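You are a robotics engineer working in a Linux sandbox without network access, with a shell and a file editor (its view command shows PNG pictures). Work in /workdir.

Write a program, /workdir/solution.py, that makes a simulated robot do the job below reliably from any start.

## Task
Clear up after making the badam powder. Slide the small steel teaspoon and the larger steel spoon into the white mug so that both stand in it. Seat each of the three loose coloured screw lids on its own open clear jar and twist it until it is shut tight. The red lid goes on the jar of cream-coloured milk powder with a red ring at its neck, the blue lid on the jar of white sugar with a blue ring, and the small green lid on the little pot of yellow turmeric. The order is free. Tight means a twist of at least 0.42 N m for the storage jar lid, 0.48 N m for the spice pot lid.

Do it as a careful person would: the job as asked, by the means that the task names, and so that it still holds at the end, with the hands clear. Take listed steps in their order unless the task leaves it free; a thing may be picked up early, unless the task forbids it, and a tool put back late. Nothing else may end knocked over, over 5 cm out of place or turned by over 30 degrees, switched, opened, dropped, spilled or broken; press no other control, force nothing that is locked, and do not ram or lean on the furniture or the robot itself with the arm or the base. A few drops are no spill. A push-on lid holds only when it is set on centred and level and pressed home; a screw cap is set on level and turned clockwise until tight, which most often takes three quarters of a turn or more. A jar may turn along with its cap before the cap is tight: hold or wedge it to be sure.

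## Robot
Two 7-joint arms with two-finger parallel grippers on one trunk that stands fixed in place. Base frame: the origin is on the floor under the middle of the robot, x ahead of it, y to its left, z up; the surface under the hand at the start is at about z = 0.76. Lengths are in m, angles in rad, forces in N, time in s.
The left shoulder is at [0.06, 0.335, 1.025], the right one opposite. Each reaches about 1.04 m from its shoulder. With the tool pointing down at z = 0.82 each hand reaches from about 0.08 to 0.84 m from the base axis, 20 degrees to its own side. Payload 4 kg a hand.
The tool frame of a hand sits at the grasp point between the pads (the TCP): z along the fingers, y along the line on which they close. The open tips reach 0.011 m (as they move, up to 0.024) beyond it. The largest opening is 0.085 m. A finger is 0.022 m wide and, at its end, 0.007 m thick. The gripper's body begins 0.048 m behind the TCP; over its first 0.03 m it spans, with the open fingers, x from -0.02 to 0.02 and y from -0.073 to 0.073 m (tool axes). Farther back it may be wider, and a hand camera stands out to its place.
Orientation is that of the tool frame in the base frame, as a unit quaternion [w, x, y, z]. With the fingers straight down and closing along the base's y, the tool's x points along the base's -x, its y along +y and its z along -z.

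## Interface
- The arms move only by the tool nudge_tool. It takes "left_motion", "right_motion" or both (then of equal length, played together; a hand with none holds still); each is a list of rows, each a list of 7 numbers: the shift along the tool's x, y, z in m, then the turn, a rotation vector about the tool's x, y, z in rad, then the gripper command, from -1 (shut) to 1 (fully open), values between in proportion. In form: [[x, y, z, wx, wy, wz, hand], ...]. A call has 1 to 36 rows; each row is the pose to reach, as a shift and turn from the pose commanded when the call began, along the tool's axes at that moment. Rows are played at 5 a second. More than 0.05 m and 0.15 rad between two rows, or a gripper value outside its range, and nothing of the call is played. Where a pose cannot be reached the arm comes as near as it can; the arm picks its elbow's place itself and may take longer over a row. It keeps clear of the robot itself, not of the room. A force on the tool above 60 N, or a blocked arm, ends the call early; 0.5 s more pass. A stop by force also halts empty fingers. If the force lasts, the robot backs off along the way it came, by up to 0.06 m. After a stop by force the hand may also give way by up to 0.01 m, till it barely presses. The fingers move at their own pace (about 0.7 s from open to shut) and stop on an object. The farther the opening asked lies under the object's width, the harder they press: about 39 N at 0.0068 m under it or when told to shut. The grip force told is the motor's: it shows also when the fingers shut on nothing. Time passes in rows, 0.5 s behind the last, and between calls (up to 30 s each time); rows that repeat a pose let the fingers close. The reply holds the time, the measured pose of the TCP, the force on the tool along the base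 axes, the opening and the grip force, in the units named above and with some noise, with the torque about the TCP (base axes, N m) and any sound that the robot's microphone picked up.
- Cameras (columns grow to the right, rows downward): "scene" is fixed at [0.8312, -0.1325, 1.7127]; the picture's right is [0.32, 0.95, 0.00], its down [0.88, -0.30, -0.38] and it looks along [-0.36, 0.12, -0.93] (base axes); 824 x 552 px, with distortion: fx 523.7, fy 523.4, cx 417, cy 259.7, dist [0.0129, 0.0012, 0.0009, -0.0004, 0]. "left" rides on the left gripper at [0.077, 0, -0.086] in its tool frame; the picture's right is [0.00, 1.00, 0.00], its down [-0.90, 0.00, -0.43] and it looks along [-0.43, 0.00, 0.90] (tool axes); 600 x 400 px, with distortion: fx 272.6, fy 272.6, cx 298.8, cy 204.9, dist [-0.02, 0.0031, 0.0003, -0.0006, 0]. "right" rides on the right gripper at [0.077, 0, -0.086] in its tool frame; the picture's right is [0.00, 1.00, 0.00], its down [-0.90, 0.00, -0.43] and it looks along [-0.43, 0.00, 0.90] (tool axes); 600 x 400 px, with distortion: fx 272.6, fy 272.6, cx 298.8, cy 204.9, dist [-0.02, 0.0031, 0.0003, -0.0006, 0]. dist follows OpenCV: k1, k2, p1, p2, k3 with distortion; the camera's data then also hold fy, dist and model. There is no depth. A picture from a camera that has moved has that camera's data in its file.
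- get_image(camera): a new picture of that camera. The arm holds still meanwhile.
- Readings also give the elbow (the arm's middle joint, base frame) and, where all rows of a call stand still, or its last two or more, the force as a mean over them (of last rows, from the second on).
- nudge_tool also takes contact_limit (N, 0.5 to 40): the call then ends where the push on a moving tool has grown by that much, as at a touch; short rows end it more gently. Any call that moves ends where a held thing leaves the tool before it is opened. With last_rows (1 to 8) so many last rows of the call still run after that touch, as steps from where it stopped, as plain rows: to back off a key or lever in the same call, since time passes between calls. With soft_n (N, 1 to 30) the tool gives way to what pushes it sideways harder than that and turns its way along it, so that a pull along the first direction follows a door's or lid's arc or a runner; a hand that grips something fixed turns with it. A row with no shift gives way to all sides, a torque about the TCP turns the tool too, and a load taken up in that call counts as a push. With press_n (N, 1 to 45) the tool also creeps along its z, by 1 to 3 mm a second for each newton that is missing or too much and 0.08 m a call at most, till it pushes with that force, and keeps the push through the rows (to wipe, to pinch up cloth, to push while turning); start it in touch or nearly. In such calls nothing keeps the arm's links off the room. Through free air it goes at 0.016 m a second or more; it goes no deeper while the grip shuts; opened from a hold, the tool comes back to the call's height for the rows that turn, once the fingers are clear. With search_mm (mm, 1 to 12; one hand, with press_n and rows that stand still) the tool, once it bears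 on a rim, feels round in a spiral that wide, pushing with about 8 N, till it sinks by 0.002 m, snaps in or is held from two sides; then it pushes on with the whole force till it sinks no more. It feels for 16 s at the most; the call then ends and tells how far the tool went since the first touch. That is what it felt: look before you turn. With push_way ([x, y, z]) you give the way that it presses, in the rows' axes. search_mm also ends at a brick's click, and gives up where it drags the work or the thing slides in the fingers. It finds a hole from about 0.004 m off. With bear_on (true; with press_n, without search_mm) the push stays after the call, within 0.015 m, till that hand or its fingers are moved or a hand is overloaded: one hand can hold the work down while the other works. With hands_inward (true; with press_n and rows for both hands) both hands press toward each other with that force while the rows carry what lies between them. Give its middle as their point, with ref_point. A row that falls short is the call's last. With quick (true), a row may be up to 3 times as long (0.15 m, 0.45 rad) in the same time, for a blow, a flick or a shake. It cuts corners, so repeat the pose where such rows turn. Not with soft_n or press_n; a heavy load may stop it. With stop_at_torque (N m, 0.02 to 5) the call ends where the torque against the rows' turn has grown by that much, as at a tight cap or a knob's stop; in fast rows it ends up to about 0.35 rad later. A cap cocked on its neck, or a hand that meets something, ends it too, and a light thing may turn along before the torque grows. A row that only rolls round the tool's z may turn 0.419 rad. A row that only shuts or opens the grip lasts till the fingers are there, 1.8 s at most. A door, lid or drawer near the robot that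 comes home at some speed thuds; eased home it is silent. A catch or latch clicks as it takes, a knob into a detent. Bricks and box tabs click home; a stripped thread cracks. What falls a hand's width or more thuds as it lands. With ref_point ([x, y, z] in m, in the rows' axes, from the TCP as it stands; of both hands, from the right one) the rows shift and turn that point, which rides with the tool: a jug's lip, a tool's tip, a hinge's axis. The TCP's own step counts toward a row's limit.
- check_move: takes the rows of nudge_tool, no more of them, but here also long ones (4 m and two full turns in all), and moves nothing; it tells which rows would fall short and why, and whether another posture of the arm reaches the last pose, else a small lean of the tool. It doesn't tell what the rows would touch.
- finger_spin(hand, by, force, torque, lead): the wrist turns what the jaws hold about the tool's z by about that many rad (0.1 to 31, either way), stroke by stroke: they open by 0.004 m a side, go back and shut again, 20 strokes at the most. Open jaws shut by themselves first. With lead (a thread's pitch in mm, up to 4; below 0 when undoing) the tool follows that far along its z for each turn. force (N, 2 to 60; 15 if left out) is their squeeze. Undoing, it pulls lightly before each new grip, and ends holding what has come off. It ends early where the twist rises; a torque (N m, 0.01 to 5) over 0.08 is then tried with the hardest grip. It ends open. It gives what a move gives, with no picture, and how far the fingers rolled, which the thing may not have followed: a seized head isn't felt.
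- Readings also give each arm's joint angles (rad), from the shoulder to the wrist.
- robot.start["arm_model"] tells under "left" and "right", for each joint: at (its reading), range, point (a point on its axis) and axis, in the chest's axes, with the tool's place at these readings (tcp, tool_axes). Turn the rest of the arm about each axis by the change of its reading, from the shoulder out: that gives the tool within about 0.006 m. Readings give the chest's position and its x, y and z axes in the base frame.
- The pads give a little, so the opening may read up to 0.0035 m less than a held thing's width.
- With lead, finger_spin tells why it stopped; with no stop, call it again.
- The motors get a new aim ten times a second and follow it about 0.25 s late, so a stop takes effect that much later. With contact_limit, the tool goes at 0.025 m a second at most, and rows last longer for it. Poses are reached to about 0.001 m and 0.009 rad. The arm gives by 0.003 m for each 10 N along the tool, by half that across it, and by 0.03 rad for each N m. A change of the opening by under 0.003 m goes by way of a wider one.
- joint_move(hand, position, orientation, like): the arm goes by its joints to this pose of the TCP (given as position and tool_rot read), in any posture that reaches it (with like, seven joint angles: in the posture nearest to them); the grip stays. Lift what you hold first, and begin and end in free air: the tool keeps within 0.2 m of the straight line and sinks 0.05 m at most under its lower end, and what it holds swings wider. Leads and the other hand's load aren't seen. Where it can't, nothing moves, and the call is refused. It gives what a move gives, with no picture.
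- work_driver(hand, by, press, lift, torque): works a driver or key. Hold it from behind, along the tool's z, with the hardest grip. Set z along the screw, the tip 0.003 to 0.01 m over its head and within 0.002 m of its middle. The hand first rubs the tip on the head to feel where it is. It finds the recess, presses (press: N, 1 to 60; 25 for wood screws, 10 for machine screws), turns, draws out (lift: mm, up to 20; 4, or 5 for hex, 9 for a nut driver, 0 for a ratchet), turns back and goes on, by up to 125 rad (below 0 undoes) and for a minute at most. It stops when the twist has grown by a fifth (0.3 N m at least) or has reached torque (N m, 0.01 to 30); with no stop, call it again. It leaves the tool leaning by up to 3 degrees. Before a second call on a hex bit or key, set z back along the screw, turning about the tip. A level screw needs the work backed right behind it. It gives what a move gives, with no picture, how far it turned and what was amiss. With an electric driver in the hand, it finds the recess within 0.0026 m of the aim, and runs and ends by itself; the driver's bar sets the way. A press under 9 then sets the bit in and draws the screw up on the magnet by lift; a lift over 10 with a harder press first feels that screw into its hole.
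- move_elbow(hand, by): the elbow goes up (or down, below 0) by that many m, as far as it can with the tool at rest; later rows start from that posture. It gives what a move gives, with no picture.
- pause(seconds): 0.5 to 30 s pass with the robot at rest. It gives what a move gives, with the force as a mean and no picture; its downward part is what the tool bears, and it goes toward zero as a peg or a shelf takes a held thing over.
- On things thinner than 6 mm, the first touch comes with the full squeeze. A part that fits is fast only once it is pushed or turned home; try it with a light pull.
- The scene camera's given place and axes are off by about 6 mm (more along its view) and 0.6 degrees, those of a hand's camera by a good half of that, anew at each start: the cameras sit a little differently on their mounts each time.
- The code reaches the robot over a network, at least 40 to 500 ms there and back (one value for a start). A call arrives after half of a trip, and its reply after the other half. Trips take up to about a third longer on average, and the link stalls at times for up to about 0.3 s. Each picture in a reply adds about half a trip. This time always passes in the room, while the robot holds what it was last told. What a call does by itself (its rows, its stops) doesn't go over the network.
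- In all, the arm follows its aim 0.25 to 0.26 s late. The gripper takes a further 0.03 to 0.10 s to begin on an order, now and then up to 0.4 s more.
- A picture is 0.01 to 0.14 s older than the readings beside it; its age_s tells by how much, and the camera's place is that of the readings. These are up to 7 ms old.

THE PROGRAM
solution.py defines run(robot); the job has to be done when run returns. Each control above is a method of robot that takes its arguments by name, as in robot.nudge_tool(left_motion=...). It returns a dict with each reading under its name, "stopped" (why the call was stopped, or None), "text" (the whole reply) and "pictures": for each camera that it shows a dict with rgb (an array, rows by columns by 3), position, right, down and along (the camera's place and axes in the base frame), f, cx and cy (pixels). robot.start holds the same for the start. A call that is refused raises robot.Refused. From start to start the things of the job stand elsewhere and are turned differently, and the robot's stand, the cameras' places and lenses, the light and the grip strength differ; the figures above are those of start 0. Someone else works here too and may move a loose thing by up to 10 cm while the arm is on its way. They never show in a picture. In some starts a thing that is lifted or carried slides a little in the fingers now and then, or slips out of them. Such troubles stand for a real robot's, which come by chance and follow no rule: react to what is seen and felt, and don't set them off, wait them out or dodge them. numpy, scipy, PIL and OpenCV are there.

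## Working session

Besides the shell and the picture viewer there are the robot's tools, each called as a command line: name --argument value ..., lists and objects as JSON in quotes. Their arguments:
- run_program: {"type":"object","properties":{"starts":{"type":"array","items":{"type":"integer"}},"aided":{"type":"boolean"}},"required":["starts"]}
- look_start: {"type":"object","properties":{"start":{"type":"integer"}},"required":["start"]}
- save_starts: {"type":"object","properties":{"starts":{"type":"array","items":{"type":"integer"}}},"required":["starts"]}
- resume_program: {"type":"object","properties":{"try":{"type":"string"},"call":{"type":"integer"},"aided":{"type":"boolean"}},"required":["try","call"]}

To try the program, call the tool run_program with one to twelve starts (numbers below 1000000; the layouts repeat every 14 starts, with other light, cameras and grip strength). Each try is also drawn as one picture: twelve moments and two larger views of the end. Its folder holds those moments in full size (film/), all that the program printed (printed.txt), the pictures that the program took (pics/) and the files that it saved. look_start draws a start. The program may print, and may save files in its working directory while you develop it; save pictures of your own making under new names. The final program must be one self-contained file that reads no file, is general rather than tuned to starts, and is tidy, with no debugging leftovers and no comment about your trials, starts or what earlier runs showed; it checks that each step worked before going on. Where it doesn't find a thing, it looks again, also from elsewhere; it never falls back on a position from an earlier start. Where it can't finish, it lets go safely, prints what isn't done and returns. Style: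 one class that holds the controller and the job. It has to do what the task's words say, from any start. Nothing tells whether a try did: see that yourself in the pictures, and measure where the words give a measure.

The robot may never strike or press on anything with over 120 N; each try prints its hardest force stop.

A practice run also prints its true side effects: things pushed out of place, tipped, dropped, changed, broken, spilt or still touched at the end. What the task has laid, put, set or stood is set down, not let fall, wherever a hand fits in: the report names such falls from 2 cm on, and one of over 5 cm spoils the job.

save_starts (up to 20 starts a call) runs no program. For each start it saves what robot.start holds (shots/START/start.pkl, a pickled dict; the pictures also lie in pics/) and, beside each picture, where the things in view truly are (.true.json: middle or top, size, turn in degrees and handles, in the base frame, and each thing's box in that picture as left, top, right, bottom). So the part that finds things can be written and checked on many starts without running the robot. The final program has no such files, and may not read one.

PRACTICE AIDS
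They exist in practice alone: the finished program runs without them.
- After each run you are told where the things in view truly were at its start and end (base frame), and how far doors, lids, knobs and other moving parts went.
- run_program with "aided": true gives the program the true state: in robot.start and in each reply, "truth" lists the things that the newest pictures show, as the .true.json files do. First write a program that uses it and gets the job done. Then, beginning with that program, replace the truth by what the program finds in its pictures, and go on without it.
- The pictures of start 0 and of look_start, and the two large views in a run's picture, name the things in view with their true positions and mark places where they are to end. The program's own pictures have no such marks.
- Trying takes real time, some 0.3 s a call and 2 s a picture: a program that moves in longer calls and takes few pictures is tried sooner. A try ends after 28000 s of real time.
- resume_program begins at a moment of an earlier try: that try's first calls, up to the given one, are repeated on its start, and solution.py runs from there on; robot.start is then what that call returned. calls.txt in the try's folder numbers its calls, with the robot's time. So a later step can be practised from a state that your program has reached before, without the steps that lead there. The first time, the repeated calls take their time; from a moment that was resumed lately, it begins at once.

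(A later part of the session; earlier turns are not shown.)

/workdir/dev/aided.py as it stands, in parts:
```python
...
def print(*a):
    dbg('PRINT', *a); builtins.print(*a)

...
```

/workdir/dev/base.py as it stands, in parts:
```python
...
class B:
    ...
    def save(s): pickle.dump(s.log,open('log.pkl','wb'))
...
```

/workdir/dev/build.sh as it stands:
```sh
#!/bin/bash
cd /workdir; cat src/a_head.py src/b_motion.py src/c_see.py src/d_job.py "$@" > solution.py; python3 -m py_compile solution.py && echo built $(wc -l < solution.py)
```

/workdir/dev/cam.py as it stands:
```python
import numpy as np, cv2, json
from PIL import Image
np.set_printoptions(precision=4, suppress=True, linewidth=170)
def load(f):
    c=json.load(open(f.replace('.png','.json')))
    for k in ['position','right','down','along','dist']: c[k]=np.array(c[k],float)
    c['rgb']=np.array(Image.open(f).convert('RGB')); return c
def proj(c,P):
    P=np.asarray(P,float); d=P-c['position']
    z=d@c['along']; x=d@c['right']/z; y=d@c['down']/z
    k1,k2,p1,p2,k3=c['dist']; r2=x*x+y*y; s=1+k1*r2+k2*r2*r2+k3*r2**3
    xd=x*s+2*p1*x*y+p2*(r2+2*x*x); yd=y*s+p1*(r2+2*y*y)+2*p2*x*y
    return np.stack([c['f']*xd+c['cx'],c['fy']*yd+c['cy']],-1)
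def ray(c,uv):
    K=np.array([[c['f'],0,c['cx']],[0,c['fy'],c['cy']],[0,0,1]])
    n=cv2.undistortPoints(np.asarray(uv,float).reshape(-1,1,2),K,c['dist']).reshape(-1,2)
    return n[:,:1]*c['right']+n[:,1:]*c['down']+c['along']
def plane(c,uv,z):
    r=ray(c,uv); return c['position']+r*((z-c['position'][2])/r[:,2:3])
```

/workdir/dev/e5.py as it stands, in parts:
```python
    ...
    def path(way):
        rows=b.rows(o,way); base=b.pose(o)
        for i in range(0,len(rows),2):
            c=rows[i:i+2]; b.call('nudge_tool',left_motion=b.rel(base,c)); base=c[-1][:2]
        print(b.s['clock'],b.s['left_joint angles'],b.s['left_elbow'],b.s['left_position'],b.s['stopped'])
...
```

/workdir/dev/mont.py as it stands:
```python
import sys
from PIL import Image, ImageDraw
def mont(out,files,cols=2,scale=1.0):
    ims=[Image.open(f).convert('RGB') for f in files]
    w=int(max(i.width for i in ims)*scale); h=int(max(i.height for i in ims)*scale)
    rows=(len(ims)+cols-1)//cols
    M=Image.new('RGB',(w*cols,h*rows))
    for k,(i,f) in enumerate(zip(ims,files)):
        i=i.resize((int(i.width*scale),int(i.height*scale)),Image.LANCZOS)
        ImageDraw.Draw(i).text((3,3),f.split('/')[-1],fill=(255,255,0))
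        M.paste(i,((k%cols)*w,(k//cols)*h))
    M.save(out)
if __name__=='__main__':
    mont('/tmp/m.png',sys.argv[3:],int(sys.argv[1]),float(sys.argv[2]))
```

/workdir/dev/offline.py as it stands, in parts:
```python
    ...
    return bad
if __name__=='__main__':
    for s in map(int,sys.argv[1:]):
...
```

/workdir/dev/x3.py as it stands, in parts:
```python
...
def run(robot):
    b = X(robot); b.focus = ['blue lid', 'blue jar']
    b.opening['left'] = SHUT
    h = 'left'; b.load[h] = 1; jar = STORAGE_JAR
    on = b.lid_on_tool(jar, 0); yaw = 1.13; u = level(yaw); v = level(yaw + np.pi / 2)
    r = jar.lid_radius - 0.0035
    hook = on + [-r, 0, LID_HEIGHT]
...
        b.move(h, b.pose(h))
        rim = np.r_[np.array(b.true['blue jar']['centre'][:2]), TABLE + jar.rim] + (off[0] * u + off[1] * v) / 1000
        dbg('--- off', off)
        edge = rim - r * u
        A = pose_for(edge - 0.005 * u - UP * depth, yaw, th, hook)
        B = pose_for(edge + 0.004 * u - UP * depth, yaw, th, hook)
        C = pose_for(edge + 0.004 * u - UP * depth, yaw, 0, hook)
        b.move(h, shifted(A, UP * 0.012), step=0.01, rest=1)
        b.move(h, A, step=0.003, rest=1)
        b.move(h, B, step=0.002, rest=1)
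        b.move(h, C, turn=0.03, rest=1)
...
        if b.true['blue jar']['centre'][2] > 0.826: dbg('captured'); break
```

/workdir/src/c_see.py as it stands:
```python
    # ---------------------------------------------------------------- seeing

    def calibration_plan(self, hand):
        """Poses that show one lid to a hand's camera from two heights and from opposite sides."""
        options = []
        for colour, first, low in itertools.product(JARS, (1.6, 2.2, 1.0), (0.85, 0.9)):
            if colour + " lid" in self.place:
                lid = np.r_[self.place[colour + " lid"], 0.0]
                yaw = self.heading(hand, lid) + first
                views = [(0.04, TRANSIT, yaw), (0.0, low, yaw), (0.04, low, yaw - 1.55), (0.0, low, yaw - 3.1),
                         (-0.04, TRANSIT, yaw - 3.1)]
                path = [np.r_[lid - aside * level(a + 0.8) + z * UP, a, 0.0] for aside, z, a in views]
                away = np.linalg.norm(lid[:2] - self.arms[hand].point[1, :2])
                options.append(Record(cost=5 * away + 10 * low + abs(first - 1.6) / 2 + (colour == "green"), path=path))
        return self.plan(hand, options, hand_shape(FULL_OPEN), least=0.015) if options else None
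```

```bash
cd /workdir; cut -c1-230 runs/016_start0/dbg.txt
```

```text
[1] 199.9 nudge l p=[0.6822 0.2016 0.9134] y=1.13 pi=0.00 F=[0.6, 0.8, -0.9] T=[0.0, 0.0, -0.03] o=0.0795 g=39.0  | blue lid [0.682, 0.201, 0.907] y-90.0 t0 in[-1.  0.  6.] | blue jar [0.68, 0.2, 0.821] y-90.0 t0
--- off (0, 2)
[2] 201.1 nudge l p=[0.6743 0.1945 0.9088] y=1.13 pi=0.12 F=[-0.1, 0.8, 0.4] T=[-0.02, 0.05, 0.02] o=0.0795 g=39.0  | blue lid [0.675, 0.195, 0.902] y-90.0 t7 in[-0.  0.  7.] | blue jar [0.68, 0.2, 0.821] y-90.0 t0
[3] 202.9 nudge l p=[0.6749 0.1938 0.8971] y=1.13 pi=0.12 F=[-0.2, 0.2, -0.9] T=[-0.01, -0.01, 0.01] o=0.0795 g=38.2  | blue lid [0.675, 0.194, 0.89] y-90.0 t7 in[-1. -0.  7.] | blue jar [0.68, 0.2, 0.821] y-90.0 t0
[4] 204.6 nudge l p=[0.6764 0.2018 0.897 ] y=1.13 pi=0.12 F=[-0.9, -0.5, 2.6] T=[-0.04, -0.07, -0.03] o=0.0795 g=38.5  | blue lid [0.677, 0.202, 0.89] y-90.0 t7 in[-0.  0.  7.] | blue jar [0.679, 0.204, 0.821] y-87.0 t0
[5] 206.6 nudge l p=[0.679  0.2035 0.8966] y=1.13 pi=0.01 F=[0.2, 1.0, 6.1] T=[-0.04, -0.22, 0.02] o=0.0795 g=38.4  | blue lid [0.679, 0.203, 0.89] y-90.0 t1 in[-0.  0.  7.] | blue jar [0.68, 0.204, 0.822] y-87.0 t1
[6] 208.2 nudge l p=[0.6783 0.204  0.9075] y=1.13 pi=0.00 F=[-0.2, 0.7, -0.2] T=[0.05, -0.02, 0.03] o=0.0795 g=38.1  | blue lid [0.678, 0.204, 0.901] y-90.0 t0 in[-0. -0.  6.] | blue jar [0.679, 0.204, 0.821] y-87.0 t0
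[7] 209.0 nudge l p=[0.6785 0.204  0.9077] y=1.13 pi=0.00 F=[-0.4, 0.1, -0.1] T=[0.02, -0.01, 0.01] o=0.0795 g=38.0  | blue lid [0.678, 0.204, 0.901] y-90.0 t0 in[-0. -0.  7.] | blue jar [0.679, 0.204, 0.821] y-87.0 t0
--- off (2, -2)
[8] 210.0 nudge l p=[0.6785 0.1995 0.9077] y=1.13 pi=0.12 F=[-0.4, 0.1, 0.4] T=[0.02, -0.01, -0.01] o=0.0795 g=38.4  | blue lid [0.679, 0.2, 0.901] y-90.0 t7 in[-0.  0.  7.] | blue jar [0.679, 0.204, 0.821] y-87.0 t0
[9] 211.7 nudge l p=[0.6781 0.1986 0.8971] y=1.13 pi=0.12 F=[1.0, -0.2, -0.3] T=[0.01, 0.02, 0.01] o=0.0795 g=38.4  | blue lid [0.679, 0.199, 0.891] y-90.0 t7 in[0. 1. 6.] | blue jar [0.679, 0.204, 0.821] y-87.0 t0
[10] 213.5 nudge l p=[0.6819 0.2059 0.8975] y=1.13 pi=0.12 F=[-0.4, 0.2, 0.0] T=[-0.03, 0.06, 0.0] o=0.0795 g=38.3  | blue lid [0.682, 0.206, 0.891] y-90.0 t7 in[-1.  0.  6.] | blue jar [0.682, 0.206, 0.822] y-88.0 t1
[11] 215.5 nudge l p=[0.6823 0.2079 0.8919] y=1.13 pi=0.00 F=[-0.5, -0.1, -0.1] T=[0.01, 0.03, -0.02] o=0.0795 g=38.3  | blue lid [0.682, 0.208, 0.885] y-90.0 t0 in[-0. -0.  7.] | blue jar [0.682, 0.206, 0.822] y-87.0 t0
[12] 217.1 nudge l p=[0.6819 0.2071 0.9089] y=1.13 pi=0.00 F=[0.1, 0.6, 0.2] T=[-0.03, 0.01, 0.02] o=0.0795 g=37.8  | blue lid [0.682, 0.207, 0.902] y-90.0 t0 in[-0.  0.  7.] | blue jar [0.682, 0.206, 0.821] y-87.0 t0
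[13] 217.9 nudge l p=[0.682  0.2071 0.9082] y=1.13 pi=0.00 F=[-0.2, -0.2, 0.5] T=[0.0, -0.01, 0.0] o=0.0795 g=38.2  | blue lid [0.682, 0.207, 0.902] y-90.0 t0 in[-0.  0.  6.] | blue jar [0.682, 0.206, 0.821] y-87.0 t0
--- off (-2, 0)
[14] 219.0 nudge l p=[0.6768 0.1978 0.909 ] y=1.13 pi=0.12 F=[1.1, 0.0, 0.0] T=[-0.01, 0.01, -0.01] o=0.0795 g=38.1  | blue lid [0.677, 0.198, 0.902] y-90.0 t7 in[-1.  0.  7.] | blue jar [0.682, 0.206, 0.821] y-87.0 t0
[15] 221.0 nudge l p=[0.6773 0.1982 0.8967] y=1.13 pi=0.12 F=[1.1, -0.2, -0.3] T=[-0.01, -0.04, -0.02] o=0.0795 g=38.7  | blue lid [0.678, 0.199, 0.89] y-90.0 t7 in[0. 0. 7.] | blue jar [0.682, 0.206, 0.821] y-87.0 t0
[16] 222.8 nudge l p=[0.6814 0.2049 0.8955] y=1.13 pi=0.12 F=[0.5, 1.1, -0.2] T=[0.03, 0.02, 0.01] o=0.0795 g=38.7  | blue lid [0.682, 0.206, 0.889] y-90.0 t7 in[0. 0. 7.] | blue jar [0.682, 0.206, 0.821] y-87.0 t0
[17] 224.7 nudge l p=[0.6826 0.2071 0.8923] y=1.13 pi=0.00 F=[0.0, -0.5, 0.3] T=[-0.01, 0.0, -0.02] o=0.0795 g=38.5  | blue lid [0.682, 0.207, 0.886] y-90.0 t0 in[-0. -1.  6.] | blue jar [0.682, 0.206, 0.821] y-87.0 t0
[18] 226.3 nudge l p=[0.6825 0.207  0.9084] y=1.13 pi=0.00 F=[-0.1, -0.6, -0.9] T=[-0.03, 0.01, -0.04] o=0.0795 g=38.1  | blue lid [0.682, 0.207, 0.902] y-90.0 t0 in[-0. -0.  6.] | blue jar [0.682, 0.206, 0.821] y-87.0 t0
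[19] 227.1 nudge l p=[0.6824 0.207  0.908 ] y=1.13 pi=0.00 F=[0.1, 0.0, 0.5] T=[0.06, 0.02, 0.01] o=0.0795 g=37.9  | blue lid [0.682, 0.207, 0.901] y-90.0 t0 in[-0. -0.  7.] | blue jar [0.682, 0.206, 0.821] y-87.0 t0
--- off (0, -3)
[20] 228.1 nudge l p=[0.6813 0.199  0.9085] y=1.13 pi=0.12 F=[-0.1, 0.5, -0.4] T=[0.02, 0.01, 0.04] o=0.0795 g=38.4  | blue lid [0.681, 0.2, 0.902] y-90.0 t7 in[ 0. -1.  7.] | blue jar [0.682, 0.206, 0.821] y-87.0 t0
[21] 229.8 nudge l p=[0.681  0.1986 0.8967] y=1.13 pi=0.12 F=[-0.4, 0.5, 1.5] T=[0.0, 0.06, 0.03] o=0.0795 g=38.3  | blue lid [0.681, 0.199, 0.89] y-90.0 t7 in[-0. -0.  7.] | blue jar [0.682, 0.206, 0.821] y-87.0 t0
[22] 231.6 nudge l p=[0.6847 0.2054 0.8966] y=1.13 pi=0.12 F=[-0.3, -0.9, 0.4] T=[0.0, -0.06, -0.01] o=0.0795 g=38.4  | blue lid [0.685, 0.206, 0.89] y-90.0 t7 in[-0.  0.  7.] | blue jar [0.685, 0.208, 0.821] y-91.0 t0
[23] 233.6 nudge l p=[0.6857 0.2071 0.8968] y=1.13 pi=0.00 F=[-0.1, 0.4, 6.2] T=[0.19, 0.18, -0.03] o=0.0795 g=38.5  | blue lid [0.686, 0.207, 0.89] y-90.0 t0 in[0. 0. 7.] | blue jar [0.685, 0.209, 0.821] y-92.0 t0
[24] 235.2 nudge l p=[0.6855 0.2082 0.9089] y=1.13 pi=0.00 F=[-0.5, 0.0, -0.6] T=[0.03, -0.02, 0.02] o=0.0795 g=38.7  | blue lid [0.686, 0.208, 0.902] y-90.0 t0 in[0. 1. 7.] | blue jar [0.685, 0.209, 0.821] y-92.0 t0
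[25] 236.0 nudge l p=[0.6855 0.208  0.9089] y=1.13 pi=0.00 F=[-0.7, 0.3, 1.4] T=[0.0, -0.01, 0.03] o=0.0795 g=38.0  | blue lid [0.686, 0.208, 0.902] y-90.0 t0 in[0. 0. 7.] | blue jar [0.685, 0.209, 0.821] y-92.0 t0
--- off (-2, 3)
[26] 236.9 nudge l p=[0.6775 0.203  0.9098] y=1.13 pi=0.12 F=[0.0, 0.2, -0.2] T=[-0.01, 0.0, -0.02] o=0.0795 g=38.2  | blue lid [0.678, 0.203, 0.903] y-90.0 t7 in[-1.  0.  7.] | blue jar [0.685, 0.209, 0.821] y-92.0 t0
[27] 238.7 nudge l p=[0.6783 0.2021 0.8969] y=1.13 pi=0.12 F=[0.7, -0.4, 1.7] T=[-0.03, -0.01, 0.01] o=0.0795 g=37.9  | blue lid [0.679, 0.203, 0.89] y-90.0 t7 in[0. 0. 7.] | blue jar [0.685, 0.209, 0.821] y-92.0 t0
[28] 240.3 nudge l p=[0.6819 0.2091 0.8971] y=1.13 pi=0.12 F=[0.6, -0.9, 1.9] T=[-0.09, -0.1, -0.04] o=0.0795 g=38.5  | blue lid [0.682, 0.21, 0.89] y-90.0 t7 in[ 0. -0.  7.] | blue jar [0.686, 0.212, 0.821] y-87.0 t0
[29] 242.3 nudge l p=[0.6826 0.211  0.8968] y=1.13 pi=0.01 F=[-1.2, 0.4, 7.5] T=[0.1, -0.2, 0.0] o=0.0795 g=38.5  | blue lid [0.682, 0.211, 0.89] y-90.0 t1 in[-0. -1.  7.] | blue jar [0.686, 0.212, 0.822] y-87.0 t0
[30] 243.9 nudge l p=[0.6811 0.2106 0.9088] y=1.13 pi=0.00 F=[0.0, -0.3, 0.1] T=[0.01, 0.02, -0.01] o=0.0795 g=37.9  | blue lid [0.681, 0.211, 0.902] y-90.0 t0 in[ 0. -0.  7.] | blue jar [0.684, 0.212, 0.821] y-87.0 t0
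[31] 244.6 nudge l p=[0.6811 0.2106 0.9085] y=1.13 pi=0.00 F=[-0.9, 0.3, 0.1] T=[0.01, 0.01, 0.01] o=0.0795 g=38.2  | blue lid [0.681, 0.211, 0.902] y-90.0 t0 in[ 0. -0.  7.] | blue jar [0.684, 0.212, 0.821] y-87.0 t0
--- off (3, 0)
[32] 245.6 nudge l p=[0.6809 0.208  0.9096] y=1.13 pi=0.11 F=[-0.6, 0.8, 0.3] T=[0.0, -0.02, 0.01] o=0.0795 g=38.2  | blue lid [0.681, 0.209, 0.903] y-90.0 t7 in[ 0. -0.  7.] | blue jar [0.684, 0.212, 0.821] y-87.0 t0
[33] 247.4 nudge l p=[0.6823 0.2091 0.8962] y=1.13 pi=0.11 F=[0.7, 0.2, -0.2] T=[-0.02, -0.03, 0.03] o=0.0795 g=38.5  | blue lid [0.682, 0.21, 0.889] y-90.0 t7 in[-0. -1.  7.] | blue jar [0.684, 0.212, 0.821] y-87.0 t0
[34] 249.0 nudge l p=[0.6846 0.2161 0.8965] y=1.13 pi=0.12 F=[-1.0, -0.9, -0.6] T=[-0.02, -0.01, 0.01] o=0.0795 g=38.3  | blue lid [0.685, 0.217, 0.89] y-90.0 t7 in[ 0. -0.  7.] | blue jar [0.685, 0.216, 0.822] y-87.0 t0
[35] 250.9 nudge l p=[0.6863 0.2191 0.8921] y=1.13 pi=0.00 F=[0.3, -0.2, 0.8] T=[-0.01, 0.0, 0.02] o=0.0795 g=38.3  | blue lid [0.686, 0.219, 0.886] y-90.0 t0 in[-0. -0.  6.] | blue jar [0.686, 0.217, 0.821] y-87.0 t0
[36] 252.5 nudge l p=[0.6863 0.2189 0.9091] y=1.13 pi=0.00 F=[0.3, -0.6, -0.5] T=[-0.03, -0.02, 0.01] o=0.0795 g=38.6  | blue lid [0.686, 0.219, 0.902] y-90.0 t0 in[-0. -0.  7.] | blue jar [0.686, 0.217, 0.821] y-87.0 t0
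[37] 253.3 nudge l p=[0.6862 0.2187 0.9085] y=1.13 pi=0.00 F=[-0.6, 0.5, 0.3] T=[0.0, 0.02, -0.02] o=0.0795 g=38.0  | blue lid [0.686, 0.219, 0.902] y-90.0 t0 in[ 0. -0.  7.] | blue jar [0.686, 0.217, 0.821] y-87.0 t0
--- off (0, 4)
[38] 254.3 nudge l p=[0.6783 0.2139 0.9082] y=1.13 pi=0.12 F=[0.0, 0.6, -0.8] T=[0.01, 0.0, -0.02] o=0.0795 g=38.6  | blue lid [0.679, 0.214, 0.902] y-90.0 t7 in[-0.  1.  6.] | blue jar [0.686, 0.217, 0.821] y-87.0 t0
[39] 256.1 nudge l p=[0.6796 0.2129 0.8969] y=1.13 pi=0.12 F=[0.4, -0.1, 2.6] T=[-0.06, -0.12, -0.04] o=0.0795 g=38.6  | blue lid [0.68, 0.214, 0.89] y-90.0 t7 in[ 0. -0.  7.] | blue jar [0.686, 0.217, 0.821] y-87.0 t0
[40] 257.8 nudge l p=[0.6826 0.2199 0.8966] y=1.13 pi=0.12 F=[-0.6, -0.2, 1.8] T=[-0.02, -0.12, -0.04] o=0.0795 g=38.7  | blue lid [0.683, 0.22, 0.89] y-90.0 t7 in[-1.  0.  7.] | blue jar [0.686, 0.222, 0.821] y-83.0 t0
[41] 259.8 nudge l p=[0.684  0.222  0.8965] y=1.13 pi=0.01 F=[-0.3, -0.6, 7.1] T=[-0.01, -0.18, 0.01] o=0.0795 g=38.1  | blue lid [0.684, 0.222, 0.89] y-90.0 t1 in[-0. -0.  6.] | blue jar [0.686, 0.222, 0.822] y-83.0 t0
[42] 261.4 nudge l p=[0.6835 0.2221 0.9089] y=1.13 pi=0.00 F=[-0.2, -0.1, 0.7] T=[0.0, 0.02, -0.02] o=0.0795 g=38.2  | blue lid [0.683, 0.222, 0.902] y-90.0 t0 in[-0. -0.  7.] | blue jar [0.685, 0.222, 0.821] y-83.0 t0
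[43] 262.2 nudge l p=[0.6835 0.222  0.9086] y=1.13 pi=0.00 F=[-0.1, -0.1, 0.2] T=[-0.01, 0.02, 0.0] o=0.0795 g=37.6  | blue lid [0.683, 0.222, 0.902] y-90.0 t0 in[-0. -0.  7.] | blue jar [0.685, 0.222, 0.821] y-83.0 t0
--- off (-3, -3)
[44] 263.2 nudge l p=[0.6829 0.2131 0.9091] y=1.13 pi=0.12 F=[0.8, -0.2, -0.8] T=[0.0, -0.01, -0.01] o=0.0795 g=38.4  | blue lid [0.683, 0.214, 0.903] y-90.0 t7 in[ 0. -0.  6.] | blue jar [0.685, 0.222, 0.821] y-83.0 t0
[45] 264.9 nudge l p=[0.6829 0.2124 0.897 ] y=1.13 pi=0.12 F=[-0.5, 0.1, 0.3] T=[0.01, 0.01, -0.02] o=0.0795 g=38.2  | blue lid [0.683, 0.213, 0.89] y-90.0 t7 in[-0. -0.  7.] | blue jar [0.685, 0.222, 0.821] y-83.0 t0
[46] 266.7 nudge l p=[0.6863 0.219  0.8971] y=1.13 pi=0.12 F=[-0.2, -0.1, -0.4] T=[0.02, 0.04, -0.03] o=0.0795 g=38.4  | blue lid [0.687, 0.22, 0.89] y-90.0 t7 in[0. 0. 7.] | blue jar [0.686, 0.224, 0.821] y-86.0 t0
[47] 268.7 nudge l p=[0.6874 0.2206 0.8971] y=1.13 pi=0.00 F=[-2.2, -0.5, 8.1] T=[0.23, 0.22, 0.05] o=0.0795 g=38.2  | blue lid [0.687, 0.22, 0.89] y-90.0 t0 in[-1. -0.  7.] | blue jar [0.686, 0.224, 0.821] y-86.0 t0
[48] 270.3 nudge l p=[0.6876 0.2199 0.908 ] y=1.13 pi=-0.00 F=[-0.4, -0.3, 0.2] T=[0.0, -0.01, 0.01] o=0.0795 g=38.6  | blue lid [0.687, 0.22, 0.901] y-90.0 t0 in[-0. -1.  7.] | blue jar [0.686, 0.224, 0.821] y-86.0 t0
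```

```bash
cd /workdir; sed -i 's/th = 0.12; depth = 0.0035/th = 0.22; depth = 0.0035/; s/for off in (.*):$/for off in ((0, 2), (0, -3), (-2, 3), (2, -3), (0, 4), (-3, -3), (3, 3)):/; s/edge + 0.003 \* u/edge + 0.004 * u/g; s/turn=0.02/turn=0.03/' dev/x3.py; sed -i 's/        b.move(h, shifted(C, UP \* 0.016), step=0.004)/        dbg("RESULT", off, "in" if b.measured(h)[0][2] < C[2] + 0.002 else "OUT"); b.move(h, shifted(C, UP * 0.016), step=0.004)/' dev/x3.py; dev/build.sh dev/aided.py dev/x3.py
```

```text
built 872
```

resume_program --try "013_start0" --call 115 --aided true

```text
start 0: the program ran to its end; ended at 266 s after 42 calls; force stops 0; side effects: sugar jar/cap is still touched; picture: runs/017_start0/film.png
truly, at the start (base frame, m): teaspoon middle [0.587, -0.018, 0.767], turned -85.0 degrees; mug top [0.878, 0.071, 0.767], turned 170.0 degrees; spoon middle [0.484, 0.117, 0.769], turned -168.0 degrees; storage jar middle [0.67, 0.0, 0.821], turned -90.0 degrees; storage jar middle [0.68, 0.2, 0.821], turned -90.0 degrees; spice pot middle [0.645, -0.185, 0.804], turned 155.0 degrees; storage jar lid middle [0.5, -0.12, 0.767], turned -90.0 degrees; spice pot lid middle [0.55, -0.27, 0.767], turned -90.0 degrees; storage jar lid middle [0.53, 0.3, 0.767], turned -90.0 degrees; big grinder jar lid middle [0.721, -0.346, 0.78], turned -70.0 degrees; mug middle [0.86, 0.074, 0.807], turned 170.0 degrees
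truly, at the end (base frame, m): teaspoon middle [0.587, -0.018, 0.767], turned -85.0 degrees; mug top [0.878, 0.071, 0.767], turned 170.0 degrees; spoon middle [0.484, 0.117, 0.769], turned -168.0 degrees; storage jar middle [0.675, 0.003, 0.821], turned -94.0 degrees; storage jar middle [0.682, 0.214, 0.821], turned -87.0 degrees; spice pot middle [0.645, -0.185, 0.804], turned 155.0 degrees; storage jar lid middle [0.682, 0.216, 0.909], turned -89.0 degrees; storage jar lid middle [0.675, 0.003, 0.879], turned 7.0 degrees; mug middle [0.86, 0.074, 0.807], turned 170.0 degrees; almond bowl middle [0.915, 0.37, 0.783], turned -90.0 degrees; cashew bowl middle [0.875, 0.49, 0.78], turned -90.0 degrees; cardamom bowl middle [1.025, 0.365, 0.774], turned -90.0 degrees; spice pot lid middle [0.55, -0.27, 0.767], turned -90.0 degrees; pistachio bowl middle [0.99, 0.47, 0.777], turned -90.0 degrees; kitchen scale tare button middle [0.684, 0.645, 0.779], slid to -0.0 (shut 0.0, open 0.002)
truly, parts that move: kitchen scale tare button slides from 0 (shut) to 2 (open) mm: -0 at the start, -0 to -0 on the way, -0 at the end
```

```bash
cd /workdir; f=$(ls -d runs/* | tail -1); grep -B3 RESULT $f/dbg.txt | cut -c1-230
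```

```text
[3] 202.9 nudge l p=[0.6744 0.192  0.9001] y=1.13 pi=0.21 F=[-0.2, -0.3, 0.2] T=[-0.01, 0.02, -0.01] o=0.0795 g=38.4  | blue lid [0.675, 0.193, 0.893] y-89.0 t12 in[-0.  0.  7.] | blue jar [0.68, 0.2, 0.821] y-90.0 t0
[4] 204.7 nudge l p=[0.6766 0.2012 0.8995] y=1.13 pi=0.22 F=[0.2, -0.4, -0.1] T=[-0.01, -0.04, 0.0] o=0.0795 g=38.0  | blue lid [0.677, 0.202, 0.893] y-89.0 t13 in[-1.  0.  7.] | blue jar [0.679, 0.203, 0.822] y-89.0 t1
[5] 207.0 nudge l p=[0.6797 0.2047 0.8933] y=1.13 pi=-0.01 F=[-1.1, -0.7, 0.8] T=[-0.02, 0.01, -0.01] o=0.0795 g=38.2  | blue lid [0.68, 0.205, 0.887] y-90.0 t0 in[0. 0. 6.] | blue jar [0.679, 0.203, 0.822] y-89.0 t0
RESULT (0, 2) in
--
[9] 212.3 nudge l p=[0.6774 0.1937 0.9001] y=1.13 pi=0.22 F=[0.2, 0.5, 0.2] T=[0.0, 0.03, -0.04] o=0.0795 g=38.3  | blue lid [0.678, 0.195, 0.894] y-90.0 t12 in[0. 0. 6.] | blue jar [0.679, 0.203, 0.821] y-89.0 t0
[10] 214.1 nudge l p=[0.6818 0.2021 0.9013] y=1.13 pi=0.22 F=[-0.7, 1.2, -0.2] T=[0.0, -0.01, -0.01] o=0.0795 g=37.9  | blue lid [0.682, 0.203, 0.895] y-90.0 t12 in[-0. -0.  6.] | blue jar [0.682, 0.206, 0.821] y-91.0 t0
[11] 216.5 nudge l p=[0.6824 0.2054 0.8925] y=1.13 pi=-0.00 F=[0.3, 0.6, -0.6] T=[-0.01, 0.0, -0.03] o=0.0795 g=38.1  | blue lid [0.682, 0.205, 0.886] y-90.0 t0 in[-1. -0.  7.] | blue jar [0.682, 0.206, 0.821] y-91.0 t0
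RESULT (0, -3) in
--
[15] 221.8 nudge l p=[0.6737 0.1981 0.9   ] y=1.13 pi=0.22 F=[1.0, -0.3, -0.3] T=[0.0, -0.05, -0.02] o=0.0795 g=38.7  | blue lid [0.674, 0.199, 0.894] y-89.0 t12 in[-0. -0.  6.] | blue jar [0.682, 0.206, 0.821] y-91.0 t0
[16] 223.6 nudge l p=[0.6779 0.205  0.8998] y=1.13 pi=0.22 F=[0.7, 0.7, -0.2] T=[0.02, 0.02, 0.01] o=0.0795 g=38.7  | blue lid [0.678, 0.206, 0.893] y-89.0 t12 in[-1. -0.  7.] | blue jar [0.682, 0.209, 0.822] y-89.0 t0
[17] 226.0 nudge l p=[0.6809 0.2092 0.8968] y=1.13 pi=-0.00 F=[-0.3, -0.4, 5.6] T=[0.06, -0.17, -0.02] o=0.0795 g=38.6  | blue lid [0.681, 0.209, 0.89] y-90.0 t0 in[-0.  0.  7.] | blue jar [0.682, 0.209, 0.822] y-89.0 t0
RESULT (-2, 3) OUT
--
[21] 231.3 nudge l p=[0.6801 0.2007 0.8995] y=1.13 pi=0.22 F=[0.0, 0.4, 0.5] T=[-0.02, 0.02, 0.02] o=0.0795 g=37.3  | blue lid [0.68, 0.201, 0.898] y-89.0 t13 in[-0. -0.  2.] | blue jar [0.681, 0.209, 0.821] y-89.0 t0
[22] 233.1 nudge l p=[0.6838 0.2086 0.9003] y=1.13 pi=0.22 F=[-0.3, -0.8, 0.7] T=[-0.01, -0.06, -0.01] o=0.0795 g=37.4  | blue lid [0.684, 0.208, 0.899] y-89.0 t13 in[-1.  0.  1.] | blue jar [0.681, 0.209, 0.821] y-89.0 t0
[23] 235.5 nudge l p=[0.6852 0.2133 0.8933] y=1.13 pi=-0.00 F=[0.2, -0.3, 0.1] T=[0.02, 0.01, -0.01] o=0.0795 g=37.4  | blue lid [0.685, 0.213, 0.892] y-89.0 t0 in[-0. -0.  1.] | blue jar [0.682, 0.208, 0.821] y-89.0 t0
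RESULT (2, -3) in
--
[27] 240.8 nudge l p=[0.6744 0.2013 0.9002] y=1.13 pi=0.22 F=[-0.3, -0.3, -0.7] T=[-0.03, 0.02, -0.04] o=0.0795 g=37.6  | blue lid [0.674, 0.201, 0.899] y-89.0 t13 in[-1. -0.  1.] | blue jar [0.682, 0.208, 0.821] y-89.0 t0
[28] 242.6 nudge l p=[0.6773 0.2104 0.8996] y=1.13 pi=0.22 F=[-1.0, 0.1, 0.7] T=[-0.01, 0.01, 0.04] o=0.0795 g=37.2  | blue lid [0.677, 0.21, 0.898] y-89.0 t13 in[-1. -0.  1.] | blue jar [0.682, 0.21, 0.822] y-88.0 t0
[29] 245.0 nudge l p=[0.68   0.2126 0.8958] y=1.13 pi=-0.00 F=[-0.9, -1.2, 5.1] T=[-0.1, -0.19, -0.01] o=0.0795 g=37.4  | blue lid [0.68, 0.212, 0.895] y-90.0 t1 in[-1.  0.  1.] | blue jar [0.683, 0.209, 0.822] y-88.0 t1
RESULT (0, 4) OUT
--
[33] 250.3 nudge l p=[0.679  0.1974 0.8998] y=1.13 pi=0.22 F=[-0.7, -0.8, -0.7] T=[0.02, 0.0, 0.04] o=0.0795 g=37.7  | blue lid [0.679, 0.197, 0.899] y-89.0 t13 in[-1.  0.  1.] | blue jar [0.682, 0.209, 0.821] y-88.0 t0
[34] 252.1 nudge l p=[0.6824 0.205  0.9009] y=1.13 pi=0.22 F=[-0.1, 0.6, 0.7] T=[-0.01, -0.02, 0.0] o=0.0795 g=37.6  | blue lid [0.682, 0.205, 0.9] y-89.0 t13 in[-0. -0.  1.] | blue jar [0.682, 0.209, 0.821] y-88.0 t0
[35] 254.5 nudge l p=[0.6843 0.209  0.8952] y=1.13 pi=-0.00 F=[-1.3, -0.2, 3.6] T=[0.04, 0.13, -0.04] o=0.0795 g=37.9  | blue lid [0.684, 0.209, 0.894] y-89.0 t0 in[-0. -0.  1.] | blue jar [0.682, 0.209, 0.821] y-88.0 t0
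RESULT (-3, -3) OUT
--
[39] 259.8 nudge l p=[0.6769 0.2049 0.8991] y=1.13 pi=0.22 F=[0.4, -1.3, 0.2] T=[-0.02, 0.03, 0.02] o=0.0795 g=36.7  | blue lid [0.677, 0.205, 0.898] y-89.0 t13 in[-0.  0.  1.] | blue jar [0.682, 0.209, 0.821] y-88.0 t0
[40] 261.6 nudge l p=[0.6801 0.2133 0.9002] y=1.13 pi=0.22 F=[-0.9, 0.2, 0.1] T=[0.01, -0.01, 0.0] o=0.0795 g=37.4  | blue lid [0.68, 0.213, 0.899] y-89.0 t13 in[-1.  0.  1.] | blue jar [0.683, 0.213, 0.821] y-88.0 t0
[41] 264.0 nudge l p=[0.6821 0.2164 0.8949] y=1.13 pi=-0.00 F=[1.1, -0.2, 3.4] T=[-0.07, -0.13, 0.03] o=0.0795 g=37.3  | blue lid [0.682, 0.216, 0.894] y-89.0 t0 in[-0.  0.  1.] | blue jar [0.683, 0.214, 0.821] y-87.0 t0
RESULT (3, 3) in
```

```bash
cd /workdir; sed -n '20,30p' runs/017_start0/dbg.txt | cut -c1-230; python3 dev/mont.py 3 1 runs/013_start0/pics/{055,140,234}_*.png;  grep -c . runs/017_start0/printed.txt
```

```text
[15] 221.8 nudge l p=[0.6737 0.1981 0.9   ] y=1.13 pi=0.22 F=[1.0, -0.3, -0.3] T=[0.0, -0.05, -0.02] o=0.0795 g=38.7  | blue lid [0.674, 0.199, 0.894] y-89.0 t12 in[-0. -0.  6.] | blue jar [0.682, 0.206, 0.821] y-91.0 t0
[16] 223.6 nudge l p=[0.6779 0.205  0.8998] y=1.13 pi=0.22 F=[0.7, 0.7, -0.2] T=[0.02, 0.02, 0.01] o=0.0795 g=38.7  | blue lid [0.678, 0.206, 0.893] y-89.0 t12 in[-1. -0.  7.] | blue jar [0.682, 0.209, 0.822] y-89.0 t0
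[17] 226.0 nudge l p=[0.6809 0.2092 0.8968] y=1.13 pi=-0.00 F=[-0.3, -0.4, 5.6] T=[0.06, -0.17, -0.02] o=0.0795 g=38.6  | blue lid [0.681, 0.209, 0.89] y-90.0 t0 in[-0.  0.  7.] | blue jar [0.682, 0.209, 0.822] y-89.0 t0
RESULT (-2, 3) OUT
[18] 227.6 nudge l p=[0.6799 0.2087 0.9082] y=1.13 pi=-0.01 F=[-0.7, 0.2, -1.0] T=[-0.02, 0.0, -0.01] o=0.0795 g=38.7  | blue lid [0.68, 0.209, 0.901] y-90.0 t0 in[ 0. -0.  7.] | blue jar [0.681, 0.209, 0.821] y-89.0 t0
[19] 228.4 nudge l p=[0.6798 0.2087 0.9079] y=1.13 pi=-0.01 F=[0.1, -0.1, -0.4] T=[-0.04, -0.03, -0.01] o=0.0795 g=38.3  | blue lid [0.68, 0.209, 0.901] y-90.0 t0 in[0. 0. 7.] | blue jar [0.681, 0.209, 0.821] y-89.0 t0
--- off (2, -3)
[20] 229.6 nudge l p=[0.6802 0.202  0.9116] y=1.13 pi=0.22 F=[0.1, 0.2, 0.9] T=[-0.01, -0.01, 0.02] o=0.0795 g=37.7  | blue lid [0.68, 0.202, 0.91] y-89.0 t13 in[-0. -0.  2.] | blue jar [0.681, 0.209, 0.821] y-89.0 t0
[21] 231.3 nudge l p=[0.6801 0.2007 0.8995] y=1.13 pi=0.22 F=[0.0, 0.4, 0.5] T=[-0.02, 0.02, 0.02] o=0.0795 g=37.3  | blue lid [0.68, 0.201, 0.898] y-89.0 t13 in[-0. -0.  2.] | blue jar [0.681, 0.209, 0.821] y-89.0 t0
[22] 233.1 nudge l p=[0.6838 0.2086 0.9003] y=1.13 pi=0.22 F=[-0.3, -0.8, 0.7] T=[-0.01, -0.06, -0.01] o=0.0795 g=37.4  | blue lid [0.684, 0.208, 0.899] y-89.0 t13 in[-1.  0.  1.] | blue jar [0.681, 0.209, 0.821] y-89.0 t0
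[23] 235.5 nudge l p=[0.6852 0.2133 0.8933] y=1.13 pi=-0.00 F=[0.2, -0.3, 0.1] T=[0.02, 0.01, -0.01] o=0.0795 g=37.4  | blue lid [0.685, 0.213, 0.892] y-89.0 t0 in[-0. -0.  1.] | blue jar [0.682, 0.208, 0.821] y-89.0 t0
0
```

```bash
cd /workdir; cat > dev/ortho.py <<'E'
import sys; sys.path.insert(0,'dev')
from cam import *
def ortho(c,z,x0,x1,y0,y1,res):
    X,Y=np.meshgrid(np.arange(x1,x0,-res),np.arange(y1,y0,-res),indexing='ij')
    uv=proj(c,np.stack([X,Y,0*X+z],-1)).astype(np.float32)
    return cv2.remap(c['rgb'],uv[...,0],uv[...,1],cv2.INTER_CUBIC)
if __name__=='__main__':
    ims=[]
    for n in sys.argv[1:]:
        c=load(f'shots/{n}/pics/000_scene.png'); im=ortho(c,0.77,0.25,1.1,-0.5,0.55,0.002).copy()
        cv2.putText(im,n,(5,20),0,0.7,(255,255,0),2); ims.append(im)
    while len(ims)%3: ims.append(ims[0]*0)
    Image.fromarray(np.vstack([np.hstack(ims[i:i+3]) for i in range(0,len(ims),3)])).save('/tmp/m.png')
E
python3 dev/ortho.py 1 2 5 6 7 8 9 11 13; python3 -c "
import json
print(json.load(open('shots/1/pics/000_scene.true.json')))" | cut -c1-1500
```

```text
{'time_s': 0.0, 'things': [{'name': 'teaspoon', 'centre': [0.476, -0.055, 0.767], 'size': [0.14, 0.029, 0.014], 'yaw': 87.0, 'tilt': 0, 'foot_top_z': [0.76, 0.774], 'handles': [[0.475, -0.074, 0.767]], 'box': [412, 177, 452, 251]}, {'name': 'mug', 'top': [0.859, 0.166, 0.767], 'size': [0.051, 0.051], 'yaw': 19.0}, {'name': 'spoon', 'centre': [0.481, 0.276, 0.769], 'size': [0.189, 0.039, 0.018], 'yaw': 79.0, 'tilt': 0, 'foot_top_z': [0.76, 0.778], 'handles': [[0.476, 0.25, 0.768]], 'box': [503, 345, 554, 477]}, {'name': 'storage jar', 'centre': [0.72, 0.05, 0.821], 'size': [0.09, 0.09, 0.123], 'yaw': -90.0, 'tilt': 0, 'foot_top_z': [0.76, 0.883], 'box': [269, 290, 342, 367]}, {'name': 'storage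 jar', 'centre': [0.73, 0.25, 0.821], 'size': [0.09, 0.09, 0.123], 'yaw': -90.0, 'tilt': 0, 'foot_top_z': [0.76, 0.883], 'box': [317, 430, 391, 504]}, {'name': 'spice pot', 'centre': [0.689, -0.115, 0.804], 'size': [0.056, 0.056, 0.088], 'yaw': 107.0, 'tilt': 0, 'foot_top_z': [0.76, 0.848], 'box': [266, 200, 309, 251]}, {'name': 'storage jar lid', 'centre': [0.55, -0.07, 0.767], 'size': [0.082, 0.081, 0.015], 'yaw': -90.0, 'tilt': 0, 'foot_top_z': [0.76, 0.775], 'box': [358, 198, 410, 250]}, {'name': 'spice pot lid', 'centre': [0.6, -0.22, 0.767], 'size': [0.05, 0.05, 0.015], 'yaw': -90.0, 'tilt': 0, 'foot_top_z': [0.76, 0.775], 'box': [302, 142, 335, 173]}, {'name': 'storage jar lid', 'centre': [0.58, 0.35, 0.767], 'size': [0.082, 0.081, 0.015], 'yaw': -90.0, 'tilt': 0, 'foot_top_z': [0.
```

View /tmp/m.png

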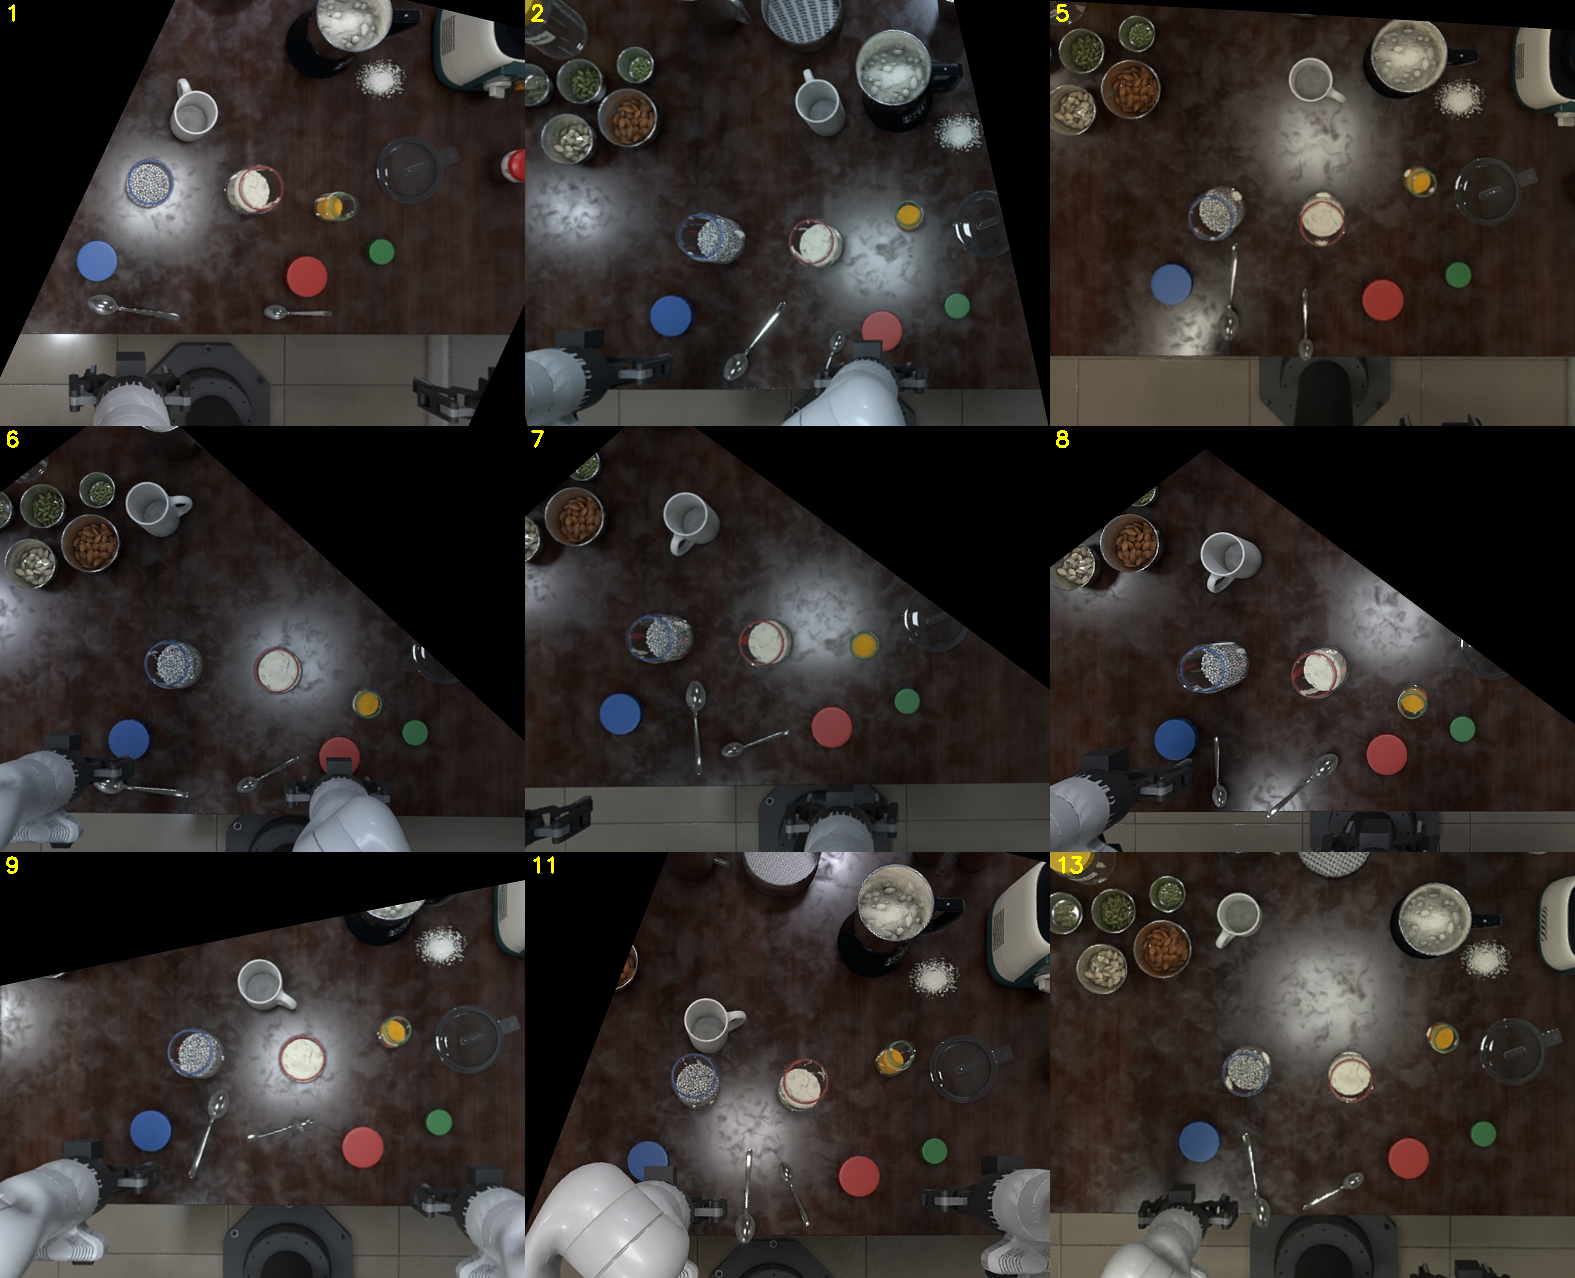

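```bash
cd /workdir; cat > /tmp/s.py <<'E'
import sys; sys.path.insert(0,'dev')
from cam import *
def crop(c,cx,cy,yaw,z,L=0.115,W=0.035,res=0.0003):
    a=np.radians(yaw); u=np.array([np.cos(a),np.sin(a),0]); v=np.array([-np.sin(a),np.cos(a),0])
    S,T=np.meshgrid(np.arange(-L,L,res),np.arange(W,-W,-res))
    P=np.array([cx,cy,z])+S[...,None]*u+T[...,None]*v
    uv=proj(c,P).astype(np.float32); im=cv2.remap(c['rgb'],uv[...,0],uv[...,1],cv2.INTER_CUBIC).copy()
    for s in np.arange(-0.1,0.101,0.01):
        x=int((s+L)/res); cv2.line(im,(x,0),(x,12 if abs(s)>1e-6 else 30),(255,255,0),1)
    for t in np.arange(-0.03,0.031,0.01):
        y=int((W-t)/res); cv2.line(im,(0,y),(12,y),(255,255,0),1)
    return im
R='runs/013_start0/pics/'
ims=[crop(load(R+f),*p,0.768) for f,p in [('193_left.png',(0.484,0.117,-168)),('195_left.png',(0.484,0.117,-168)),('005_scene.png',(0.484,0.117,-168)),('055_left.png',(0.484,0.117,-168)),('172_left.png',(0.587,-0.018,-85)),('175_left.png',(0.587,-0.018,-85)),('005_scene.png',(0.587,-0.018,-85)),('140_left.png',(0.587,-0.018,-85))]]
Image.fromarray(np.hstack([np.vstack(ims[:4]),np.vstack(ims[4:])])).save('/tmp/m.png')
E
python3 /tmp/s.py; python3 - <<'E'
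import sys,json; sys.path.insert(0,'/workdir/dev')
from cam import *
import os; os.chdir('/workdir')
for n in range(0,20):
    c=load(f'shots/{n}/pics/000_scene.png'); T=json.load(open(f'shots/{n}/pics/000_scene.true.json'))['things']
    o=[]
    for t in sorted([t for t in T if t['name'] in('storage jar lid','spice pot lid')],key=lambda t:t['centre'][1]):
        u,v=proj(c,t['centre']).astype(int); o.append(np.median(c['rgb'][v-4:v+5,u-4:u+5].reshape(-1,3),0).astype(int).tolist())
    u,v=proj(c,[0.62,0.4,0.76]).astype(int) if 0 else proj(c,[0.6,-0.15,0.76]).astype(int)
    print(n,c['position'].round(2),round(c['f']),o,'median',np.median(c['rgb'].reshape(-1,3),0),[t['centre'][2] for t in T if 'lid' in t['name']][:3])
E
```

```text
0 [ 0.83 -0.13  1.71] 524 [[56, 105, 71], [139, 60, 60], [57, 88, 146]] median [52. 47. 48.] [0.767, 0.767, 0.767]
1 [0.66 0.3  1.73] 663 [[57, 109, 68], [152, 57, 54], [87, 116, 174]] median [58. 50. 49.] [0.767, 0.767, 0.767]
2 [ 0.54 -0.25  1.78] 592 [[63, 108, 80], [136, 78, 80], [48, 80, 137]] median [53. 53. 53.] [0.767, 0.767, 0.767]
3 [ 0.57 -0.1   1.81] 440 [[64, 103, 71], [136, 68, 68], [56, 81, 133]] median [80. 75. 70.] [0.767, 0.767, 0.767]
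4 [0.89 0.14 1.73] 486 [[46, 93, 56], [128, 46, 43], [61, 87, 133]] median [49. 43. 41.] [0.767, 0.767, 0.767]
5 [ 0.85 -0.01  1.78] 508 [[53, 94, 53], [138, 50, 42], [72, 92, 125]] median [50. 40. 35.] [0.767, 0.767, 0.767]
6 [ 0.61 -0.07  1.84] 616 [[48, 87, 62], [112, 52, 53], [45, 71, 122]] median [54. 52. 53.] [0.767, 0.767, 0.767]
7 [ 0.69 -0.11  1.77] 613 [[53, 94, 66], [124, 61, 61], [47, 76, 129]] median [44. 42. 43.] [0.767, 0.767, 0.767]
8 [ 0.73 -0.22  1.73] 627 [[61, 106, 72], [140, 61, 60], [38, 66, 114]] median [57. 51. 49.] [0.767, 0.767, 0.767]
9 [ 0.63 -0.05  1.77] 552 [[65, 119, 79], [162, 75, 74], [50, 82, 136]] median [57. 53. 54.] [0.767, 0.767, 0.767]
10 [0.71 0.04 1.79] 554 [[59, 102, 66], [148, 62, 61], [68, 96, 152]] median [51. 42. 40.] [0.767, 0.767, 0.767]
11 [0.45 0.13 1.75] 523 [[54, 97, 60], [143, 59, 56], [60, 80, 121]] median [53. 48. 48.] [0.767, 0.767, 0.767]
12 [0.73 0.38 1.7 ] 692 [[51, 104, 69], [143, 54, 54], [85, 119, 186]] median [52. 46. 49.] [0.767, 0.767, 0.767]
13 [ 0.86 -0.01  2.18] 676 [[55, 98, 58], [142, 58, 51], [54, 77, 113]] median [53. 47. 42.] [0.767, 0.767, 0.767]
14 [0.82 0.01 1.73] 547 [[50, 84, 54], [157, 61, 59], [78, 104, 159]] median [57. 47. 46.] [0.767, 0.767, 0.767]
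15 [ 0.67 -0.12  1.75] 581 [[83, 135, 91], [173, 89, 84], [70, 107, 166]] median [76. 70. 63.] [0.767, 0.767, 0.767]
16 [ 0.59 -0.17  1.78] 542 [[141, 144, 148], [93, 60, 58], [46, 72, 118]] median [59. 55. 52.] [0.767, 0.767, 0.767]
17 [0.85 0.1  1.77] 536 [[58, 114, 69], [151, 57, 51], [82, 112, 161]] median [58. 50. 47.] [0.767, 0.767, 0.767]
18 [0.75 0.03 1.79] 509 [[67, 123, 76], [168, 69, 64], [74, 108, 165]] median [61. 51. 47.] [0.767, 0.767, 0.767]
19 [ 0.68 -0.25  1.77] 578 [[60, 95, 68], [127, 61, 60], [46, 72, 121]] median [51. 48. 46.] [0.767, 0.767, 0.767]
```

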